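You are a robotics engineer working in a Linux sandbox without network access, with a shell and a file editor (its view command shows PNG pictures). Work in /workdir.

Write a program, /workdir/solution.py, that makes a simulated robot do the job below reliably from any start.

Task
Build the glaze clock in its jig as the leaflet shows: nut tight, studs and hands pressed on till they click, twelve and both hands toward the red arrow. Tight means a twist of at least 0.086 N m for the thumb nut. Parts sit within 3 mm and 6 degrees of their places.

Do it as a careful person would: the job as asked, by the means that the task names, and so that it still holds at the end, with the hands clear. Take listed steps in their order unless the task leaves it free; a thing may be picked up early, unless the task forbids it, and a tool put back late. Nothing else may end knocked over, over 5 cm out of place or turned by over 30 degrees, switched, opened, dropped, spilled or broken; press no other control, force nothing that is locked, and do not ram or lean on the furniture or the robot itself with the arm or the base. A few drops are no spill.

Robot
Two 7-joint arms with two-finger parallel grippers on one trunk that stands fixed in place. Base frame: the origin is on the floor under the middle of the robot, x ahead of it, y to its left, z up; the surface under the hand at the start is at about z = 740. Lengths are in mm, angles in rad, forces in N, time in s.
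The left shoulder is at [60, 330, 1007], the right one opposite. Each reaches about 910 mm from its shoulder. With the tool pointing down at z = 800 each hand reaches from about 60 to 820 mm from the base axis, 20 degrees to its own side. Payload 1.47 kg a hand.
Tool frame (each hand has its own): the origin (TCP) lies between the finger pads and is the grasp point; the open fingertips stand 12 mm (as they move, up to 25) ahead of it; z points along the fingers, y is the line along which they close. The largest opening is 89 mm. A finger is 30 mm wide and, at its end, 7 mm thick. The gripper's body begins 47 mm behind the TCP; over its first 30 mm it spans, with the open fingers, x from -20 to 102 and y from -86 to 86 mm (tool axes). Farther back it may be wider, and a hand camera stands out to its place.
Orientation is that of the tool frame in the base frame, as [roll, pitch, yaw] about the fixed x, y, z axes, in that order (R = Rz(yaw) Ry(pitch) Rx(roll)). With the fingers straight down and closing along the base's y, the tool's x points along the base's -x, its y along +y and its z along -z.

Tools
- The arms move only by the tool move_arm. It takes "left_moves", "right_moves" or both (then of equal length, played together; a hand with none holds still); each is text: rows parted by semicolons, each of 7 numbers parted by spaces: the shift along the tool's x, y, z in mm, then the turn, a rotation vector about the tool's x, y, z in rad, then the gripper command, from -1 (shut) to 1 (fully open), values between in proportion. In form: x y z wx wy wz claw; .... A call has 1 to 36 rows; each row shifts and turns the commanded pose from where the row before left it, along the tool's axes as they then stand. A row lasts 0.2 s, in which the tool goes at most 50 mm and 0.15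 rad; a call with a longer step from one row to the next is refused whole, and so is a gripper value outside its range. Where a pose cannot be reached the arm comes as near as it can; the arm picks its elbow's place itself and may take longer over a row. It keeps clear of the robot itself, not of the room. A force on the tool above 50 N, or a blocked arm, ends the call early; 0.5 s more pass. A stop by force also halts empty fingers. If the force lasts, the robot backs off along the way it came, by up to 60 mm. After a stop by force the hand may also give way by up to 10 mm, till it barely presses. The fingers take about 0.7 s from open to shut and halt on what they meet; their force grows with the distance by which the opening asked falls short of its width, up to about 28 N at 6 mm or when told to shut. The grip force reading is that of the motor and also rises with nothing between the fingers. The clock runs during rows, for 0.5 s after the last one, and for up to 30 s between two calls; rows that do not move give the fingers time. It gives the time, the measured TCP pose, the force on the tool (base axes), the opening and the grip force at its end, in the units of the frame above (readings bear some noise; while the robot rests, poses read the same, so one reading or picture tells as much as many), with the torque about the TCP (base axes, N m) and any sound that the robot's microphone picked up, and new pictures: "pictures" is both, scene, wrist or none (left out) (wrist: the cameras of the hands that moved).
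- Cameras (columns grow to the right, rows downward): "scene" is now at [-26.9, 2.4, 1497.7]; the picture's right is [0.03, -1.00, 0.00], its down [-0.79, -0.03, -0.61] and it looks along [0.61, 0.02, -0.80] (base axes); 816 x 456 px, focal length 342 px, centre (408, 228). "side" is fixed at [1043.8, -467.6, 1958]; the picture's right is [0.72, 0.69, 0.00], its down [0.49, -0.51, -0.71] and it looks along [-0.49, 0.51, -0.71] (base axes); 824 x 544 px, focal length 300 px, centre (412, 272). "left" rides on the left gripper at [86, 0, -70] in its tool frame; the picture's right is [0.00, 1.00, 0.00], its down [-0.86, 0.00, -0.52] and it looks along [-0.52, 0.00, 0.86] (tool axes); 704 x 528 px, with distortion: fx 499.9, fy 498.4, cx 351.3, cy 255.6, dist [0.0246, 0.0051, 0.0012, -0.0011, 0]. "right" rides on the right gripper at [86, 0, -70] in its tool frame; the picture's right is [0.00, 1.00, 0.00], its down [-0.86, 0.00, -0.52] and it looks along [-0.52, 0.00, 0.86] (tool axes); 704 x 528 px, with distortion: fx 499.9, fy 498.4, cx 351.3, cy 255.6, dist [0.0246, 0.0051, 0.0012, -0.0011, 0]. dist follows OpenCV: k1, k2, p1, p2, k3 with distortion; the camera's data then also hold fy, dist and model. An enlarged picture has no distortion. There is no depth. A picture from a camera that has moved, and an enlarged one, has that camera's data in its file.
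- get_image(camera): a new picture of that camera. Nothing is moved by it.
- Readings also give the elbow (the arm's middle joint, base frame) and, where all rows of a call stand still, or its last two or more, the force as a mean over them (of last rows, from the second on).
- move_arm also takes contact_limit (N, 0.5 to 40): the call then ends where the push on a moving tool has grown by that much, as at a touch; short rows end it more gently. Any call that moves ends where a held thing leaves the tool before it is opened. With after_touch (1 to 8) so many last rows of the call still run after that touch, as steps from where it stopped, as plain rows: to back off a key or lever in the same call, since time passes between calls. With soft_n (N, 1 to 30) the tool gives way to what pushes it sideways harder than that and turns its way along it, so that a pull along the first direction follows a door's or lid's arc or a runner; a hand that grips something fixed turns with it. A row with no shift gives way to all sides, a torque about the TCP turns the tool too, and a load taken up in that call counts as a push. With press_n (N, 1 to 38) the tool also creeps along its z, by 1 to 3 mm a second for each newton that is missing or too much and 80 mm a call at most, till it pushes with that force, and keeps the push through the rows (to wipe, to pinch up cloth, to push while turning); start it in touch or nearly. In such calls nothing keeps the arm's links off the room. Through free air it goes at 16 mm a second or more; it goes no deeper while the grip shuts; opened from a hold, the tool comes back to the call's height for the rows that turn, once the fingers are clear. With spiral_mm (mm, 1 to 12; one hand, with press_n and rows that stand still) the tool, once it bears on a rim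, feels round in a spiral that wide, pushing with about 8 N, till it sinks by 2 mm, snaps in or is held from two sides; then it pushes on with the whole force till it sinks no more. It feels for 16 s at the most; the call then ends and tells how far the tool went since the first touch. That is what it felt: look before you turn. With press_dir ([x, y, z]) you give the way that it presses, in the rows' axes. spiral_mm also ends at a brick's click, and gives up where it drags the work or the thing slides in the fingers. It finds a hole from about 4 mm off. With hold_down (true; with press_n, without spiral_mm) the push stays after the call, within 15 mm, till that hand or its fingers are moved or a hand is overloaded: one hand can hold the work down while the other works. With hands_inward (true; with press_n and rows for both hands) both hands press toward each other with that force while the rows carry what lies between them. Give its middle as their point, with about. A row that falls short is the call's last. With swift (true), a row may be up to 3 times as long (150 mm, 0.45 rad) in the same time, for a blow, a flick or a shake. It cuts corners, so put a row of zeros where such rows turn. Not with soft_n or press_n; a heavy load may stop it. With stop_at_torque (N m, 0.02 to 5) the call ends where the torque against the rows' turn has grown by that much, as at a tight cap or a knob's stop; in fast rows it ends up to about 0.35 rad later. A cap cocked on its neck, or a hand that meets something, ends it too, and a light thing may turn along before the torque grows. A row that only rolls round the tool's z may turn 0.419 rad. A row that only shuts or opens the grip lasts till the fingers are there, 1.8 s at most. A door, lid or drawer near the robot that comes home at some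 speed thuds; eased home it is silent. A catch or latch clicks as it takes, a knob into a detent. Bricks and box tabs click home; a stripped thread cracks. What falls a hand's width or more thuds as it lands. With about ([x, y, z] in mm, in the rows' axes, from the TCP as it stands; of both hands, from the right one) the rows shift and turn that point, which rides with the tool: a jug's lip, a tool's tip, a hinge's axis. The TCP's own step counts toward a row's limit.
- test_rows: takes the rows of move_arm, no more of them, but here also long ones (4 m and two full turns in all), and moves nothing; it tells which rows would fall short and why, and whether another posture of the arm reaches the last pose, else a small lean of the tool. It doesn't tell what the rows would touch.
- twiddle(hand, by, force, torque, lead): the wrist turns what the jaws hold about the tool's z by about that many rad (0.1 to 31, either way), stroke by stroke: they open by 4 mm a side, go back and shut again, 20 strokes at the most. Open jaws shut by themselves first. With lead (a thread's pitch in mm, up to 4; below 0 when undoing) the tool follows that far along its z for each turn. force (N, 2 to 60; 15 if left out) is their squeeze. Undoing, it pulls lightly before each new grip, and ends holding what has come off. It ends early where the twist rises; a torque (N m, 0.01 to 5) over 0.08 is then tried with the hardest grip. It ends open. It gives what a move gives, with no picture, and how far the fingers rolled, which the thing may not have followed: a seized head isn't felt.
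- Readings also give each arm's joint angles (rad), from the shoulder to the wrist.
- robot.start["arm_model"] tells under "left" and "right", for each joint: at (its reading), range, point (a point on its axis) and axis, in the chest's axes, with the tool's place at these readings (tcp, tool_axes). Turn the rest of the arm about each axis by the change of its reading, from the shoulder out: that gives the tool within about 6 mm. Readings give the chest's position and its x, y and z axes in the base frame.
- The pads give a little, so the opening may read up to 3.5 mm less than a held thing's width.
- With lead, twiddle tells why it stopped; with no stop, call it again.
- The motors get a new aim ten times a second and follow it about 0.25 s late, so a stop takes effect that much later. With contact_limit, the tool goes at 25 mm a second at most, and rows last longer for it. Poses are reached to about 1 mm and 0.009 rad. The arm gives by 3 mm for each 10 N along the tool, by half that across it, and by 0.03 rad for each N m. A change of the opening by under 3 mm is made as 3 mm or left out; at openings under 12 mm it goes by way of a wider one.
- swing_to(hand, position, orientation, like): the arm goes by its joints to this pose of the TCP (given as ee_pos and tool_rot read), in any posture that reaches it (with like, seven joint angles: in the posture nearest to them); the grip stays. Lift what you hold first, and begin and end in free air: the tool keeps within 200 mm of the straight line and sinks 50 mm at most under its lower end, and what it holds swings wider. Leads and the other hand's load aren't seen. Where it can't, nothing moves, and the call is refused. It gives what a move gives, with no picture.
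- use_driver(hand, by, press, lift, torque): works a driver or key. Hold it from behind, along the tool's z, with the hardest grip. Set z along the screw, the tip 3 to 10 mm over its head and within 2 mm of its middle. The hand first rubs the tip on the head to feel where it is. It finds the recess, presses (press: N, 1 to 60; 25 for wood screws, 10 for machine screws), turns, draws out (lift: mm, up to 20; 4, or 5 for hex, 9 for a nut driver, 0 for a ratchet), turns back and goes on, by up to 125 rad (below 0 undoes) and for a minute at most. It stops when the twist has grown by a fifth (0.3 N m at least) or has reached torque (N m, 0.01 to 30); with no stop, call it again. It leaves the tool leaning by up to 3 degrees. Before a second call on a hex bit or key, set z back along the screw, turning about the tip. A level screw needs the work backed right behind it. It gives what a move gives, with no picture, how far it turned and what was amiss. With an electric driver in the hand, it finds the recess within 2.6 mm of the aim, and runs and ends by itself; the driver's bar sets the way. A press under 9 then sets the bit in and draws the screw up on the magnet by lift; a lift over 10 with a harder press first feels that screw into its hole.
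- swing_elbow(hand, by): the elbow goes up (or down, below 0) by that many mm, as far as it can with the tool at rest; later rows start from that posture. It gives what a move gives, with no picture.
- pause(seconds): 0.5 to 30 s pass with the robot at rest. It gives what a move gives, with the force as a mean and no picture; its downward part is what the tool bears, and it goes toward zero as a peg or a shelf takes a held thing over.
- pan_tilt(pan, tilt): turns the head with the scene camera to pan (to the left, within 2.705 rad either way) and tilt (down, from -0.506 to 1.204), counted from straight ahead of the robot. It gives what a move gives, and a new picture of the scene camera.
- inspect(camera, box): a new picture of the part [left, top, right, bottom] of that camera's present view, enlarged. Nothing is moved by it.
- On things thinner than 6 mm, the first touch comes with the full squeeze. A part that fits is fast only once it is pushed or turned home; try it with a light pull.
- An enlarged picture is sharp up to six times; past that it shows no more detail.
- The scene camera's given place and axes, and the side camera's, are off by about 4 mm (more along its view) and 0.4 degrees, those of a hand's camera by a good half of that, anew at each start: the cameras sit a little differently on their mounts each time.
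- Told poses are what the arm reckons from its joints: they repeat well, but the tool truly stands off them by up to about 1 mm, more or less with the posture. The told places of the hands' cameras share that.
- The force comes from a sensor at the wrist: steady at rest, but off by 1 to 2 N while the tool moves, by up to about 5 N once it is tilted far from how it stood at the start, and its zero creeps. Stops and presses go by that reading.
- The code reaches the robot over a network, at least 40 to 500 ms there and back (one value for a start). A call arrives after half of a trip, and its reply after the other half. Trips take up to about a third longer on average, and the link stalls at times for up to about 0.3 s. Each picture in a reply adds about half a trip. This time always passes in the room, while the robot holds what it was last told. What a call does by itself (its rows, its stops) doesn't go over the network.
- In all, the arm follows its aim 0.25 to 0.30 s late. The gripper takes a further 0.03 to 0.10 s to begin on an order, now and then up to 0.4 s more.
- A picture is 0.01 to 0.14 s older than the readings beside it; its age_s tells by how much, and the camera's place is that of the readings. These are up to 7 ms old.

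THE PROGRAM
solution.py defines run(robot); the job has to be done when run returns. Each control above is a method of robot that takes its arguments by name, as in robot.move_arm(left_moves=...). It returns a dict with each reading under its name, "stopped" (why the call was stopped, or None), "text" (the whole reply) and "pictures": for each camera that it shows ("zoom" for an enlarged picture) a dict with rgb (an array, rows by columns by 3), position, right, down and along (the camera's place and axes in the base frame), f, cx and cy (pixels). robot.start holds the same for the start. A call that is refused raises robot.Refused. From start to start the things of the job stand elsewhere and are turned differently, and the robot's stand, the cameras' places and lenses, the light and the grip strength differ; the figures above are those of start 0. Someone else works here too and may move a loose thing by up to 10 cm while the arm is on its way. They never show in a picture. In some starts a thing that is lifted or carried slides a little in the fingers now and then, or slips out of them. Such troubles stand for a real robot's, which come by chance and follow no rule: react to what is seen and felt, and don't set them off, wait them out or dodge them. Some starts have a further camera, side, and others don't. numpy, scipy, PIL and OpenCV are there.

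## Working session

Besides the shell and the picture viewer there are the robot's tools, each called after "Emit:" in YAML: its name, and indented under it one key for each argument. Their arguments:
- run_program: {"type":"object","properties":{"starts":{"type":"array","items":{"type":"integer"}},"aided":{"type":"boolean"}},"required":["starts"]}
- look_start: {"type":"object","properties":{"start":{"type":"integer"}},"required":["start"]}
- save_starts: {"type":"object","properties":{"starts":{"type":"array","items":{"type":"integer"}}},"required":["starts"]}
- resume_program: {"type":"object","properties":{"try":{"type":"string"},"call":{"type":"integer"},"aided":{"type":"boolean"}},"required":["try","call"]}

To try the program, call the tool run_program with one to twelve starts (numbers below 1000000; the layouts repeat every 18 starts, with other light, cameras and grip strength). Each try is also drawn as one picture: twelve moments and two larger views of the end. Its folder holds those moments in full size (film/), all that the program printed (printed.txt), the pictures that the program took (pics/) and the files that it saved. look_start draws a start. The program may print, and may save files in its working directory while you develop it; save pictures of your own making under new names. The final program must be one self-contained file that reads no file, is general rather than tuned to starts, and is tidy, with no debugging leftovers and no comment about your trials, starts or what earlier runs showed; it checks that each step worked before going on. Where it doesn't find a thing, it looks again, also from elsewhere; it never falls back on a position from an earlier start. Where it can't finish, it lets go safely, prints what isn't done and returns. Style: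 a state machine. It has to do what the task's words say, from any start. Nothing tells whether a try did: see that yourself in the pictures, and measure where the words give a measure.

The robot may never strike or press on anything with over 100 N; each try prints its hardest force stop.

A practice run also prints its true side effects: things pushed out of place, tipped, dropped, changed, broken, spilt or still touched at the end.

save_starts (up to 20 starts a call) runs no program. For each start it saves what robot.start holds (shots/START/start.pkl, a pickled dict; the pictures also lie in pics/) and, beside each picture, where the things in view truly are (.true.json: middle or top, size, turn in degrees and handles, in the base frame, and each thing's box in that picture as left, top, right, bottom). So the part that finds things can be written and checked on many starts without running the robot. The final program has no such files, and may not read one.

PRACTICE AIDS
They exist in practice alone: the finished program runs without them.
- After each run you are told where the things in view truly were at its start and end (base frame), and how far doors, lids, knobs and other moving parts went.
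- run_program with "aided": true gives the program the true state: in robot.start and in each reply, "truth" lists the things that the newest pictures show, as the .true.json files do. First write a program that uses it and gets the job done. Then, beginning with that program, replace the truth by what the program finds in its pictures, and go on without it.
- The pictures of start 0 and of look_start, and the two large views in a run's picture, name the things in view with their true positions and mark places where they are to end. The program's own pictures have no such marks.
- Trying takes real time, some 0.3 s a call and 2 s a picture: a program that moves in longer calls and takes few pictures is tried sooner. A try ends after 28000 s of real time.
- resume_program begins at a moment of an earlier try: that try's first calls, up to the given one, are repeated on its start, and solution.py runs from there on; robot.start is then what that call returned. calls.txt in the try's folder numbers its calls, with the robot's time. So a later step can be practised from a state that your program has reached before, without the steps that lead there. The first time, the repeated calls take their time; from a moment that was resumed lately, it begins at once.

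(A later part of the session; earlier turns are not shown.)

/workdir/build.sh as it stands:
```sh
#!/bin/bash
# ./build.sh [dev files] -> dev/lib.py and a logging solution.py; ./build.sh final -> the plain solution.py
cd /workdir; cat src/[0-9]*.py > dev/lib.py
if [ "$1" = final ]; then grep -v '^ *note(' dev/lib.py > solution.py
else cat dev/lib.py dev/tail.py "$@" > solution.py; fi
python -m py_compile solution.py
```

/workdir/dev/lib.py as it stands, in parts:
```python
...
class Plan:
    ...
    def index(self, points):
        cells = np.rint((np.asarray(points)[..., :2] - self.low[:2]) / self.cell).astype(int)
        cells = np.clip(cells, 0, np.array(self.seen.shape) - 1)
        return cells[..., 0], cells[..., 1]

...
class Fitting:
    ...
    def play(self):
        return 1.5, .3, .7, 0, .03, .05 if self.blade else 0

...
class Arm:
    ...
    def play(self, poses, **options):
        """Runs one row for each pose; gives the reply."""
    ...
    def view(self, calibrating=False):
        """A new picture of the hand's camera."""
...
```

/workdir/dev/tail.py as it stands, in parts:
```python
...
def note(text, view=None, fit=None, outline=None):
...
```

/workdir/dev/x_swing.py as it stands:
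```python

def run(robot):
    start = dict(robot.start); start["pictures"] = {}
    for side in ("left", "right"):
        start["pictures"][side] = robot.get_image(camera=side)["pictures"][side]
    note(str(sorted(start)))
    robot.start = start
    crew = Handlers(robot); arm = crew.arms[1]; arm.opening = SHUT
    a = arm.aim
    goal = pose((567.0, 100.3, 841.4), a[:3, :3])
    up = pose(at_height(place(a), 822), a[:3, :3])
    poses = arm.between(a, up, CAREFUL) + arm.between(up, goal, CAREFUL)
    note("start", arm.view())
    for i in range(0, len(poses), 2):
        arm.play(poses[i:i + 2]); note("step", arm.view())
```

View /tmp/m.png

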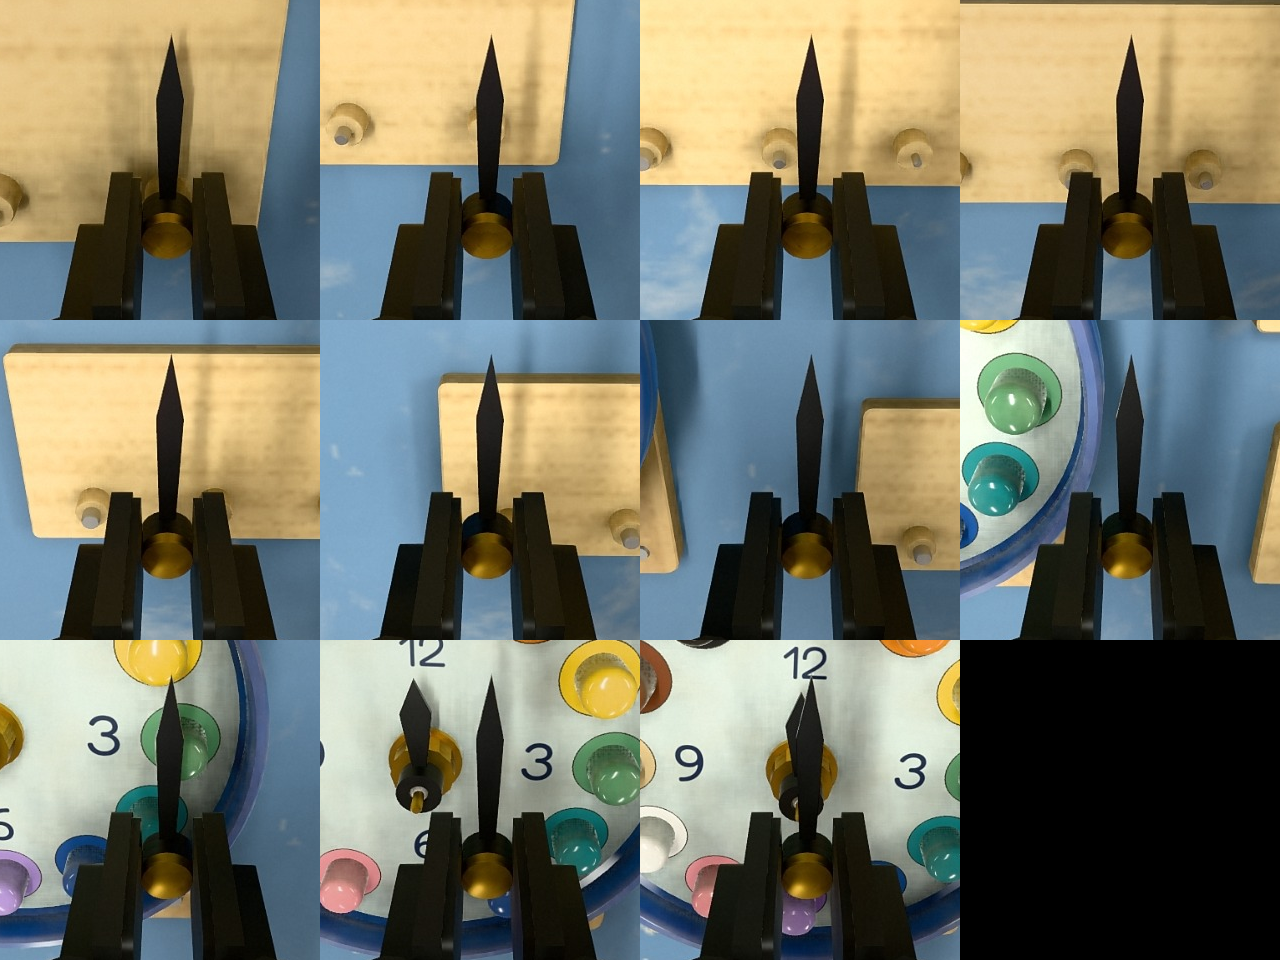

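```bash
cd /workdir && python - <<'E'
s=open('dev/x_swing.py').read()
i=s.index('    for i in range')
open('dev/x_swing.py','w').write(s[:i]+'''    arm.play(poses[:5]); note("step", arm.view())
    arm.play(poses[5:]); note("step", arm.view())
''')
E
./build.sh dev/x_swing.py
```

```text
(no output)
```

Emit:
resume_program:
  try: "022_start85"
  call: 656

```text
start 85: the program ran to its end; ended at 1231 s after 7 calls; force stops 0; side effects: clock minute is still touched; picture: runs/025_start85/film.png
truly, at the start (base frame, mm): clock movement middle [416.0, 33.0, 765.0], turned -95.0 degrees; clock face middle [509.0, 330.0, 750.0], turned -6.0 degrees; brass washer middle [475.0, -76.0, 759.0], turned -90.0 degrees; thumb nut middle [475.0, -122.0, 762.0], turned -90.0 degrees; hour stud middle [685.0, -134.0, 748.0], turned 156.0 degrees; hour stud middle [415.0, -58.0, 748.0], turned -157.0 degrees; hour stud middle [496.0, -305.0, 748.0], turned 55.0 degrees; hour stud middle [407.0, 85.0, 748.0], turned 121.0 degrees; hour stud middle [529.0, -351.0, 748.0], turned -167.0 degrees; hour stud middle [617.0, -321.0, 748.0], turned -23.0 degrees; hour stud middle [476.0, 3.0, 748.0], turned -116.0 degrees; hour stud middle [578.0, -356.0, 748.0], turned 95.0 degrees; hour stud middle [684.0, 104.0, 750.0], turned 125.0 degrees; hour stud middle [402.0, -69.0, 748.0], turned -164.0 degrees; hour stud middle [387.0, -41.0, 750.0], turned -9.0 degrees; hour stud middle [686.0, 2.0, 748.0], turned 79.0 degrees
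truly, at the end (base frame, mm): clock movement middle [575.0, 100.0, 777.0], turned -90.0 degrees; clock face middle [566.0, 100.0, 778.0], turned -92.0 degrees; brass washer middle [566.0, 100.0, 775.0], turned -82.0 degrees; thumb nut middle [566.0, 100.0, 780.0], turned -92.0 degrees; hour stud middle [627.0, 98.0, 779.0], turned 83.0 degrees; hour stud middle [618.0, 68.0, 779.0], turned 141.0 degrees; hour stud middle [594.0, 46.0, 779.0], turned 20.0 degrees; hour stud middle [564.0, 40.0, 779.0], turned 7.0 degrees; hour stud middle [533.0, 49.0, 779.0], turned 155.0 degrees; hour stud middle [512.0, 72.0, 779.0], turned 105.0 degrees; hour stud middle [505.0, 103.0, 779.0], turned 149.0 degrees; hour stud middle [514.0, 133.0, 779.0], turned 69.0 degrees; hour stud middle [538.0, 154.0, 779.0], turned 92.0 degrees; hour stud middle [568.0, 161.0, 779.0], turned -12.0 degrees; hour stud middle [599.0, 152.0, 779.0], turned 5.0 degrees; hour stud middle [620.0, 129.0, 779.0], turned 113.0 degrees
```

```bash
cd /workdir && cut -c1-130 runs/025_start85/log.txt | grep -v "^n0" | tail -2; cat > /tmp/a.py <<'E'
import cv2, glob, numpy as np
fs=sorted(glob.glob('/workdir/runs/025_start85/n*.jpg'))
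cv2.imwrite('/tmp/m.png',np.hstack([cv2.imread(f)[140:460,190:510] for f in fs]))
E
python /tmp/a.py; cat dev/inject.py dev/inj_a.py | head -60
```

```text
   1227.6 r move5  p[491.3, -157.9, 825.7] w13.5 F[0.2, -0.4, -0.5] q[0.0, -0.0, 0.7] e2 
   1231.2 r move14  p[568.2, 99.2, 843.1] w13.5 F[0.6, -0.6, -0.7] q[0.1, -0.1, 1.1] e11 


# ---- development only: lets go of parts on the way, to practise the recovery ----
import random
_plan = {}
_play = Arm.play
def _dropping(self, poses, **options):
    load = self.load
    key = load and (load.part.name, self.side if load.part in STUDS else "")
    if load and not options and self.opening == SHUT and key in _plan:
        if _plan[key] < len(poses):
            k = _plan.pop(key)
            if k:
                _play(self, poses[:k])
            note(f"!! ## dropping {key} at {np.round(place(self.tool @ load.held))}")
            self.opening = load.width + 14
            _play(self, [self.aim])
            self.opening = SHUT
            reply = _play(self, [self.aim])
            reply["stopped"] = "stopped: the held thing left the tool"
            return reply
        _plan[key] -= len(poses)
    return _play(self, poses, **options)
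Arm.play = _dropping
_run2 = run
def run(robot):
    rng = random.Random(int(robot.start["pictures"]["scene"]["rgb"].sum()))
    make_plan(rng)
    _run2(robot)
def make_plan(rng):
    _plan.update({("movement", ""): rng.randint(1, 16), ("face", ""): rng.randint(1, 40), ("washer", ""): rng.randint(1, 16), ("nut", ""): rng.randint(1, 16)})
LEAFLET_ORDER = LEAFLET_ORDER[:4]
```

View /tmp/m.png

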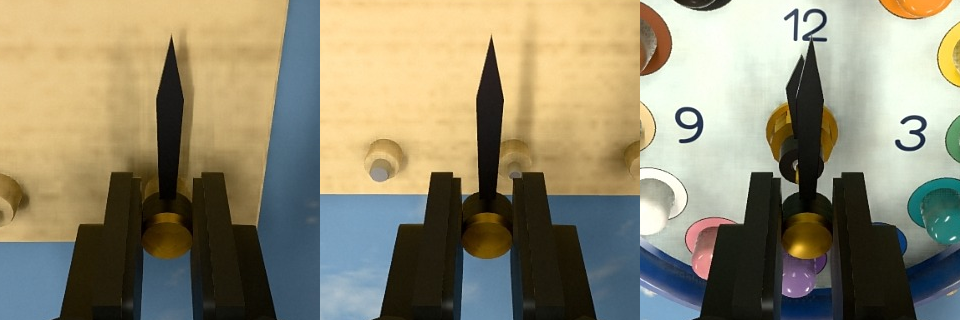

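```bash
cd /workdir; cat src/50_bench.py; cat src/10_geometry.py
```

```text
# --------------------------------------------------------------------------
# What lies where on the bench
# --------------------------------------------------------------------------

WORK_LOW, WORK_HIGH = np.array([-228.0, -530.0]), np.array([230.0, 530.0])   # from the jig
LEAFLET_HEIGHT = 268.0


class Leaflets:
    """The tall cards behind the work, by the ground that they cover or hide."""

    def __init__(self, plan, taken):
        free = cv2.morphologyEx(np.uint8((plan.layer("table") > 0.5) | taken), cv2.MORPH_OPEN,
                                np.ones((5, 5), np.uint8))
        _, labels, stats, _ = cv2.connectedComponentsWithStats(free)
        table = labels == 1 + stats[1:, cv2.CC_STAT_AREA].argmax()
        beyond = np.cumsum(table[::-1], axis=0)[::-1] == 0
        beyond[:len(beyond) // 2] = False
        beyond = cv2.morphologyEx(np.uint8(beyond), cv2.MORPH_OPEN, np.ones((1, 19), np.uint8))
        self.plan = plan
        self.depth = plan.cell * (cv2.distanceTransform(beyond, cv2.DIST_L2, 5)
                                  - cv2.distanceTransform(1 - beyond, cv2.DIST_L2, 5))

    def distance(self, points):
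        """They stand on thin feet and lean, so a thing may come a little way over their edges."""
        height = points[..., 2] - TABLE_Z
        over = np.minimum.reduce([6 * np.maximum(height - 1.5, 0), 11 + 0.3 * height,
                                  36 + 0.4 * np.abs(height - LEAFLET_HEIGHT)])
        points = points - np.minimum(over, 60)[..., None] * X
        outside = np.maximum(points[..., 0] - self.plan.points[-1, 0, 0], 0)
        return -self.depth[self.plan.index(points)] - outside


class Bench:
    """The last known frame of every thing that no hand holds, and the room that they leave."""

    def __init__(self):
        self.frames = {}
        self.fitted = []
        self.leaflets = None
        self.shaft = np.zeros(3)          # where it comes through the dial, in the face's frame

    def __getitem__(self, thing):
        return self.frames[thing]

    def __setitem__(self, thing, frame):
        self.frames[thing] = frame

    def solids_of(self, things):
        return [solid for thing in things for solid in thing.solids(self[thing])]

    def solids(self, without=()):
        return self.solids_of(thing for thing in self.frames if thing not in without)

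    def loose_studs(self):
        return [stud for stud in STUDS if stud not in self.fitted]

    def area(self):
        return self[JIG][:2, 3] + WORK_LOW, self[JIG][:2, 3] + WORK_HIGH

    def clearance(self, points, without=()):
        """The distance of each point from the nearest thing, the table itself aside."""
        room = np.full(points.shape[:-1], 60.0)
        flat = points.reshape(-1, 3)
        low, high = flat.min(0), flat.max(0)
        for solid in self.solids(without):
            outside = np.maximum(np.maximum(low - place(solid.frame), place(solid.frame) - high), 0)
            if np.linalg.norm(outside) < math.hypot(solid.half_x, solid.half_y) + 80:
                room = np.minimum(room, solid.distance(points))
        return room if self.leaflets is None else np.minimum(room, self.leaflets.distance(points))

    def cover(self, plan, without=(), above=TABLE_Z, margin=1.0):
        """The cells of a plan that things higher than that stand on or hide."""
        taken = np.zeros(plan.seen.shape, bool)
        for solid in self.solids(without):
            hull = solid.hull(margin)
            if hull[:, 2].max() > above + 1:
                taken |= plan.covered(hull)
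        return taken

    def floors(self):
        """What a loose part may lie on: the table (None), a board or the dial."""
        return [None] + [thing for thing in (*BOARDS, FACE) if thing in self.frames]

    def floor_height(self, floor):
        return TABLE_Z if floor is None else self[floor][2, 3]

    def floor_under(self, point):
        under = [floor for floor in self.floors()[1:] if self.floor_height(floor) < point[2] and
                 floor.solids(self[floor])[0].distance(at_height(point, self[floor][2, 3] - 3)) < 0]
        return max(under, key=self.floor_height, default=None)

    def on_floor(self, point):
        return at_height(point, self.floor_height(self.floor_under(point + Z)))

    def seat(self, part):
        """Where a part belongs."""
        if part is MOVEMENT:
            return place(self[JIG])
        if part is FACE:
            return place(self[MOVEMENT]) + (CASE_HEIGHT + DIAL_THICKNESS) * Z
        return apply(self[FACE], part.hole if part in STUDS else self.shaft + part.seat * Z)

    def first_touch(self, part):
        """How high over its seat a part may first meet something on its way down."""
        if part is MOVEMENT:
            return POCKET_DEPTH
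        if part in STUDS:
            return PEG_LENGTH + 1
        return self[MOVEMENT][2, 3] + PIN_TOP - self.seat(part)[2] + DIAL_THICKNESS * (part is FACE)

    def yaw_error(self, part):
        return wrap(yaw_of(self[part]) - yaw_of(self[JIG]))

    def within(self, plan, floor):
        """The cells of a plan that lie over that floor."""
        if floor is not None:
            level = at_height(plan.points, self.floor_height(floor) - 3)
            return floor.solids(self[floor])[0].distance(level) < 0
        low, high = self.area()
        return (np.all((plan.points[..., :2] > low) & (plan.points[..., :2] < high), -1)
                & (self.leaflets.distance(at_height(plan.points, TABLE_Z)) > -18))

    def ground(self, plan, floor, part):
        """The cells of a plan where that floor lies open to view, but for loose studs and a part."""
        hidden = self.cover(plan, (part, floor, *self.loose_studs()), self.floor_height(floor))
        return self.within(plan, floor) & ~hidden

    def spot_studs(self, views, low, high, floor):
        plan = Plan(views, low, high, self.floor_height(floor) + STUD_RADIUS, 1.5)
        possible = plan.disc_mean(plan.seen, 13) > 0.9
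        if floor is None:
            possible &= plan.disc_mean(plan.layer("table"), 24) > 0.12
            possible &= self.leaflets.distance(plan.points) > 0
        return spot_studs(plan, self.loose_studs(), self.ground(plan, floor, None), possible)

    def take_stock(self, views):
        """Notes roughly where the loose parts lie, from far pictures."""
        for fitting, y in zip(FITTINGS, POST_YS):
            self[fitting] = self[TRAY] @ pose((POST_X, y, POST_HEIGHT))
        self.map_leaflets(views)
        for part in (FACE, MOVEMENT):
            frame = part.spot(views, *self.area(), TABLE_Z,
                              lambda plan: self.ground(plan, None, part))
            if frame is not None:
                self[part] = frame
                self.map_leaflets(views)
        for stud, spot, merit in self.spot_studs(views, *self.area(), None):
            note(f"stud {stud.name} {np.round(spot)} {merit:.2f}")
            if merit > 0.5:
                self[stud] = pose(spot - STUD_MIDDLE)

    def map_leaflets(self, views):
        plan = Plan(views, *self.area(), TABLE_Z + 1, 2)
        self.leaflets = Leaflets(plan, self.cover(plan, STUDS))

    def see_studs(self, view, centre, half, floor=None, wanted=None):
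        """Notes the loose studs that a near picture shows, but gives the sighting of a wanted one."""
        sighting = Sighting()
        for stud, spot, merit in self.spot_studs([view], centre[:2] - half, centre[:2] + half, floor):
            known = stud in self.frames
            expected = known and flat_distance(spot, place(self[stud])) < 25
            if stud is not wanted and floor is not None:
                continue
            if merit > (0.35 if expected or stud is wanted else 0.85 if known else 0.7):
                frame, score = stud.fit(view, spot, self.floor_height(floor))
                note(f"      saw {stud.name} {np.round(place(frame), 1)} axis {np.round(frame[:3, 2], 2)} merit {merit:.2f} score {score:.2f}")
                if score > 0.9 and stud is wanted:
                    sighting = Sighting(frame, merit + min(score - 1.1, 0.4) / 2)
                elif score > 0.9:
                    self[stud] = frame
        return sighting

    def measure_fitting(self, view, part, frame):
        """Over the tray it counts as sitting on a post, unless it clearly lies lower."""
        seen = part.measure(view, frame)
        if self.floor_under(place(frame) + Z) is not TRAY:
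            return seen
        on_post = part.measure(view, pose(view.slide(place(frame), self[TRAY][2, 3] + POST_HEIGHT),
                                          frame[:3, :3]))
        return on_post if on_post.merit > seen.merit - 0.15 else seen

    def see_on(self, floor, view, part, centre, half):
        if part in STUDS:
            return self.see_studs(view, centre, half, floor, part)
        frame = part.spot([view], centre[:2] - half, centre[:2] + half, self.floor_height(floor),
                          lambda plan: self.ground(plan, floor, part))
        return Sighting() if frame is None else self.measure_fitting(view, part, frame)

    def see(self, view, part, centre, half):
        """The best sighting of a loose part in a near picture, on the table or else on a thing."""
        if part is FACE:
            return FACE.see(view)
        if part is MOVEMENT:
            frame = part.spot([view], centre[:2] - half, centre[:2] + half, TABLE_Z,
                              lambda plan: self.within(plan, None))
            return Sighting() if frame is None else part.measure(view, frame)
        best = self.see_on(None, view, part, centre, half)
        for floor in self.floors()[1:]:
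            if best.merit < 0.5 and floor.solids(self[floor])[0].distance(centre) < half:
                best = surest([best, self.see_on(floor, view, part, centre, half)])
        return best

# --------------------------------------------------------------------------
# Geometry
# --------------------------------------------------------------------------

X, Y, Z = np.eye(3)


def unit(v):
    v = np.asarray(v, float)
    return v / np.maximum(np.linalg.norm(v, axis=-1, keepdims=True), 1e-12)


def wrap(angle):
    return (angle + math.pi) % math.tau - math.pi


def turn(vector):
    """The rotation matrix of a rotation vector."""
    return cv2.Rodrigues(np.asarray(vector, float))[0]


def turn_vector(matrix):
    return Rotation.from_matrix(matrix).as_rotvec()


def turn_onto(a, b):
    """The least rotation that takes direction a to direction b."""
    axis = np.cross(a, b)
    return turn(unit(axis) * math.atan2(np.linalg.norm(axis), np.dot(a, b)))


def angle_between(a, b):
    return math.acos(np.clip(unit(a) @ unit(b), -1, 1))


def heading(v):
    return math.atan2(v[1], v[0])


def toward(angle):
    return np.array([math.cos(angle), math.sin(angle), 0.0])


def pose(position=(0, 0, 0), rotation=np.eye(3)):
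    matrix = np.eye(4)
    matrix[:3, :3], matrix[:3, 3] = rotation, position
    return matrix


def flat_pose(position, yaw):
    return pose(position, turn(yaw * Z))


def inverse(frame):
    return pose(-frame[:3, :3].T @ frame[:3, 3], frame[:3, :3].T)


def apply(frame, points):
    return np.asarray(points, float) @ frame[:3, :3].T + frame[:3, 3]


def place(frame):
    return frame[:3, 3].copy()


def yaw_of(frame):
    return heading(frame[:3, 0])


def shifted(frame, by):
    return pose(frame[:3, 3] + by, frame[:3, :3])


def lifted(frame, by):
    return shifted(frame, by * Z)


def upright(frame):
    return flat_pose(place(frame), yaw_of(frame))


def flat_distance(a, b):
    return math.hypot(a[0] - b[0], a[1] - b[1])


def lies_near(frame, other, distance, angle):
    off = inverse(other) @ frame
    return np.linalg.norm(place(off)) < distance and np.linalg.norm(turn_vector(off[:3, :3])) < angle


def pointing_down(yaw, pitch=0.0):
    """Tool axes with the camera's side toward yaw; a pitch swings the fingers to that side."""
    return turn(yaw * Z) @ np.diag([1.0, -1.0, -1.0]) @ turn(pitch * Y)


def grid(half_x, half_y, step):
    spans = [np.linspace(-half, half, int(2 * half / step) + 2) for half in (half_x, half_y)]
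    return np.stack(np.meshgrid(*spans), -1).reshape(-1, 2)


def border(half_x, half_y, step):
    points = grid(half_x, half_y, step)
    return points[(np.abs(points) > np.array([half_x, half_y]) - 0.1).any(1)]


def at_height(points, z):
    points = np.asarray(points, float)[..., :2]
    return np.concatenate([points, np.full_like(points[..., :1], z)], -1)


def ring(radius, count, centre=(0, 0, 0)):
    angle = (np.arange(count) + 0.5) * math.tau / count
    return np.asarray(centre, float) + radius * np.c_[np.cos(angle), np.sin(angle), 0 * angle]


def turned_points(profile, count=32):
    """Points on a turned part whose profile lists (radius, height)."""
    return np.concatenate([ring(radius, count, height * Z) for radius, height in profile])


@dataclass
class Solid:
    """A prism with rounded corners along the z of its frame; a cylinder is one, too."""
    frame: np.ndarray
    half_x: float
    half_y: float
    corner: float
    low: float
    high: float
    bore: float = -math.inf

    def distance(self, points):
        local = apply(inverse(self.frame), points)
        x = np.abs(local[..., 0]) - self.half_x + self.corner
        y = np.abs(local[..., 1]) - self.half_y + self.corner
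        across = (np.hypot(np.maximum(x, 0), np.maximum(y, 0))
                  + np.minimum(np.maximum(x, y), 0) - self.corner)
        across = np.maximum(across, self.bore - np.hypot(local[..., 0], local[..., 1]))
        along = np.maximum(local[..., 2] - self.high, self.low - local[..., 2])
        return (np.hypot(np.maximum(across, 0), np.maximum(along, 0))
                + np.minimum(np.maximum(across, along), 0))

    def hull(self, margin=0.0):
        x, y = self.half_x - self.corner, self.half_y - self.corner
        centres = {(i * x, j * y, z) for i in (-1, 1) for j in (-1, 1) for z in (self.low, self.high)}
        return apply(self.frame, np.concatenate([ring(self.corner + margin, 16, centre)
                                                 for centre in sorted(centres)]))


def cylinder(frame, radius, low, high, bore=-math.inf):
    return Solid(frame, radius, radius, radius, low, high, bore)
```

```bash
cd /workdir && cat src/20_views.py; grep -n -A22 "def hand_points" src/*.py | cut -d- -f3- | head -40
```

```text
# --------------------------------------------------------------------------
# Pictures, and fitting outlines to them
# --------------------------------------------------------------------------

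def told_camera(picture):
    axes = np.array([picture["right"], picture["down"], picture["along"]], float).T
    return pose(picture["position"], Rotation.from_matrix(axes).as_matrix())


class View:
    """A picture with its camera, its white balance, and the solids known to hide parts of it."""

    def __init__(self, picture, camera=None, gain=1.0):
        self.rgb = np.ascontiguousarray(picture["rgb"], np.uint8)
        self.smooth = cv2.GaussianBlur(self.rgb.astype(np.float32), (0, 0), 1.0)
        self.camera = told_camera(picture) if camera is None else camera
        self.gain = gain
        self.focal = np.array([picture["f"], picture.get("fy", picture["f"])], float)
        self.centre = np.array([picture["cx"], picture["cy"]], float)
        self.lens = np.array(picture.get("dist", np.zeros(5)), float)
        self.size = np.array(self.rgb.shape[1::-1])
        self.clear = np.zeros(self.rgb.shape[:2], np.uint8)
        self.clear[3:-3, 3:-3] = 1

    def project(self, points):
        local = apply(inverse(self.camera), points)
        plane = np.clip(local[..., :2] / np.maximum(local[..., 2:], 1.0), -4, 4)
        return self._bend(plane) * self.focal + self.centre

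    def _bend(self, plane):
        if not self.lens.any():
            return plane
        k1, k2, p1, p2, k3 = self.lens
        x, y = plane[..., 0], plane[..., 1]
        r2 = x * x + y * y
        gain = 1 + r2 * (k1 + r2 * (k2 + r2 * k3))
        return np.stack([x * gain + 2 * p1 * x * y + p2 * (r2 + 2 * x * x),
                         y * gain + p1 * (r2 + 2 * y * y) + 2 * p2 * x * y], -1)

    def ray(self, pixels):
        bent = (np.asarray(pixels, float) - self.centre) / self.focal
        plane = bent
        for _ in range(4):
            plane = plane + bent - self._bend(plane)
        return np.concatenate([plane, np.ones_like(plane[..., :1])], -1) @ self.camera[:3, :3].T

    def poses_from(self, points, pixels):
        """The poses of a thing that bring these three points of it to these pixels."""
        rays = self.ray(pixels) @ self.camera[:3, :3]
        _, turns, shifts = cv2.solveP3P(points, rays[:, :2].copy(), np.eye(3), None,
                                        cv2.SOLVEPNP_AP3P)
        return [self.camera @ pose(shift[:, 0], turn(vector))
                for vector, shift in zip(turns, shifts) if np.isfinite(shift).all()]

    def slide(self, points, z):
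        """Moves points along their lines of sight to that height."""
        eye = place(self.camera)
        rays = np.asarray(points, float) - eye
        return eye + rays * ((z - eye[2]) / rays[..., 2:])

    def scale(self, point):
        """Pixels to a millimetre at that point."""
        return self.focal[0] / max(apply(inverse(self.camera), point)[2], 1.0)

    def hide(self, points):
        """Marks the pixels behind the convex hull of these points as not to be used."""
        hull = cv2.convexHull(np.clip(self.project(points), -9999, 9999).astype(np.int32))
        cv2.fillConvexPoly(self.clear, hull, 0)

    def less(self, solids):
        """A copy of this view in which these solids hide what lies behind them."""
        view = copy.copy(self)
        view.clear = self.clear.copy()
        for solid in solids:
            view.hide(solid.hull(1.0))
        return view

    def shows(self, pixels):
        return self.sample(pixels, self.clear) > 0

    def sample(self, pixels, image=None):
        """Interpolates the smoothed picture, or another of its size, at these pixels."""
        image = self.smooth if image is None else image
        flat = (pixels.reshape(-1, 2) - 0.5).astype(np.float32)
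        count = len(flat)
        grid = np.concatenate([flat, np.zeros((1024 - count % 1024, 2), np.float32)])
        values = cv2.remap(image, grid.reshape(-1, 1024, 2), None, cv2.INTER_LINEAR,
                           borderMode=cv2.BORDER_REPLICATE)
        return values.reshape(len(grid), -1)[:count].reshape(pixels.shape[:-1] + image.shape[2:])

    def balanced(self, pixels):
        """The true colours at these pixels; what is burnt out counts as white."""
        raw = self.sample(pixels)
        burnt = np.clip((raw.min(-1, keepdims=True) - 212) / 30, 0, 1)
        colours = raw * self.gain
        return (1 - burnt) * colours + burnt * raw * np.max(self.gain)

    def colours(self, points):
        return self.balanced(self.project(points))


def line(start, end, count):
    """An outline is a pair of arrays: its points, and its direction at each."""
    start, end = np.array(start, float), np.array(end, float)
    return np.linspace(start, end, count), np.tile(unit(end - start), (count, 1))


def circle(centre, radius, count=24):
    return ring(radius, count, centre), np.cross(Z, ring(1, count))


def joined(outlines):
    return tuple(np.concatenate(part) for part in zip(*outlines))


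def chosen(outline, keep):
    return outline[0][keep], outline[1][keep]


def hull_outline(eye, points, spacing):
    """The silhouette of the convex hull of these points, in even steps."""
    sight = unit(points.mean(0) - eye)
    across = unit(np.cross(sight, Z if abs(sight[2]) < 0.9 else X))
    local = (points - eye) @ np.c_[across, np.cross(sight, across), sight]
    flat = local[:, :2] / local[:, 2:] * local[:, 2].mean()
    order = cv2.convexHull(np.float32(flat), returnPoints=False)[:, 0]
    order = np.append(order, order[0])
    run = np.r_[0, np.cumsum(np.linalg.norm(np.diff(flat[order], axis=0), axis=1))]
    stops = np.arange(spacing / 2, run[-1], spacing)

    def at(distances):
        return np.stack([np.interp(distances, run, points[order, i]) for i in range(3)], 1)

    return at(stops), unit(at(stops + 0.2) - at(stops - 0.2))


def behind(points, eye, radius, low, high):
    """Which points an upright cylinder about the origin hides from the eye."""
    steps = np.linspace(0.3, 2 * radius + high - low, 24)[:, None]
    probes = points[:, None] + unit(eye - points)[:, None] * steps
    return np.any((np.hypot(probes[..., 0], probes[..., 1]) < radius)
                  & (probes[..., 2] > low) & (probes[..., 2] < high), 1)


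def outline_pixels(view, frame, outline):
    """Where an outline falls in the picture, and the unit normals to it there."""
    points, directions = outline
    pixels = view.project(apply(frame, points))
    along = unit(view.project(apply(frame, points + 0.05 * directions)) - pixels)
    return pixels, np.c_[along[:, 1], -along[:, 0]]


def find_edges(view, pixels, normals, reach):
    """Offsets along the normals to the nearest strong change of colour, and its strength."""
    step = 0.5
    offsets = np.arange(-reach - 1.5, reach + 1.6, step)
    profile = view.sample(pixels[:, None] + offsets[None, :, None] * normals[:, None])
    change = np.linalg.norm(profile[:, 4:] - profile[:, :-4], axis=2)
    offsets = offsets[2:-2]
    peak = (change[:, 1:-1] >= change[:, :-2]) & (change[:, 1:-1] > change[:, 2:])
    merit = np.sqrt(change[:, 1:-1]) * peak * np.exp(-0.5 * (offsets[1:-1] / reach) ** 2)
    best, rows = merit.argmax(1) + 1, np.arange(len(pixels))
    before, top, after = change[rows, best - 1], change[rows, best], change[rows, best + 1]
    fine = 0.5 * (before - after) / np.minimum(before - 2 * top + after, -1e-6)
    return offsets[best] + step * np.clip(fine, -1, 1), top * (merit.max(1) > 0)


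@dataclass
class Fit:
    frame: np.ndarray
    share: float          # the part of the outline in view that lies on edges
    seen: int             # the number of outline points in view
    closeness: float = 0.0        # like share, but each point counts less the further off it lies


def best_fit(fits):
    return max(fits, key=lambda fit: fit.share, default=Fit(None, 0.0, 0))


def nudged(frame, change, axes):
    return pose(place(frame) + axes @ change[:3], turn(axes @ change[3:]) @ frame[:3, :3])


def edge_equations(view, frame, outline, reach, free, axes):
    """For each outline point in view: mm to its edge, their rates of change, trust, pixel size."""
    outline = outline(apply(inverse(frame), place(view.camera)))
    pixels, normals = outline_pixels(view, frame, outline)
    keep = view.shows(pixels)
    if keep.sum() < 3:
        return np.zeros(0), np.zeros((0, len(free))), np.zeros(0), np.zeros(0)
    points, pixels, normals = outline[0][keep], pixels[keep], normals[keep]
    scale = view.scale(apply(frame, points.mean(0)))
    offsets, strength = find_edges(view, pixels, normals, max(reach * scale, 1.5))
    slopes = [np.sum(normals * (view.project(apply(nudged(frame, step, axes), points)) - pixels), 1)
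              for step in 1e-4 * np.eye(6)[free]]
    return (offsets / scale, np.stack(slopes, 1) / (1e-4 * scale),
            np.clip((strength - 3) / 10, 0, 1), np.full(len(points), 1 / scale))


def fit_outline(views, frame, outline, spread, reaches, tolerance=0.3, axes=None):
    """Moves a frame till its outline lies on the edges of the pictures.

    outline(eye) gives the outline in the frame's own axes, spread the doubt about its three
    shifts and three turns along these or other axes (0 fixes one), and reaches how far to
    search in each round.
    """
    axes = frame[:3, :3] if axes is None else axes
    spread = np.array(spread, float)
    free = np.flatnonzero(spread > 0)
    prior = 1 / spread[free] ** 2
    total = np.zeros(6)
    fit = Fit(frame, 0.0, 0)
    for reach in reaches:
        offsets, slopes, trust, pixel = joined(
            [edge_equations(view, fit.frame, outline, reach, free, axes) for view in views])
        if len(offsets) < 8:
            return Fit(frame, 0.0, len(offsets))
        noise = np.maximum(0.25 * reach, 0.5 * pixel)
        change = np.zeros(len(free))
        for width in (4.0, 2.5, 1.5, 1.0, 1.0):
            miss = (offsets - slopes @ change) / (width * noise)
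            weight = trust / (1 + miss ** 2) ** 2 / noise ** 2 * min(1.0, 40 / len(offsets))
            change = np.linalg.solve(slopes.T @ (slopes * weight[:, None]) + np.diag(prior),
                                     slopes.T @ (weight * offsets) - prior * total[free])
        total[free] += change
        miss = np.abs(offsets - slopes @ change) / np.maximum(tolerance, pixel) + (trust <= 0.3)
        fit = Fit(nudged(frame, total, axes), float(np.mean(miss < 1)), len(offsets),
                  float(np.mean(np.maximum(1 - miss, 0))))
    return fit

src/30_calibration.py:24:def hand_points(opening, fine=True):
    """Points on the fingers, the gripper's body, its camera and the wrist, in the tool frame."""
    tip, inner = tip_ahead(opening), opening / 2
    across = np.linspace(-FINGER_HALF_WIDTH, FINGER_HALF_WIDTH, 9 if fine else 3)
    points = [(x, side * (inner + out), tip) for side in (-1, 1) for x in across
              for out in (0, FINGER_THICKNESS / 2, FINGER_THICKNESS)]
    points += [(x, side * (inner + out), tip - back) for side in (-1, 1) for x in across[::2]
               for back in ((4, 8, 13, 20, 30, 45) if fine else (45,))
               for out in (0, FINGER_THICKNESS + 0.2 * back)]
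    points += [(x, side * (inner + 42), z) for side in (-1, 1) for x in (-20, 20) for z in (-47, -80)]
    points += [(x, y, z) for x in (70, 103) for y in (-22, 22) for z in (-47, -90)]
    points += [(-70, y, z) for y in (-20, 20) for z in (-85, -150)]
    points += [55 * toward(yaw) + z * Z for yaw in np.arange(8) * math.tau / 8
               for z in (-77, -170, -280)]
    return np.array(points)


def finger_outline(side):
    """The straight edges of a fully open finger, as its own camera sees them."""
    pad, back = side * FULL_OPENING / 2, side * (FULL_OPENING / 2 + 6.46)
    return joined([line((-9.5, pad, 10.8), (11.5, pad, 10.8), 14),
                   line((-14.5, pad, 5), (-14.5, pad, -9), 12),
                   line((16.5, back, 7), (16.5, back, -3), 12),
```

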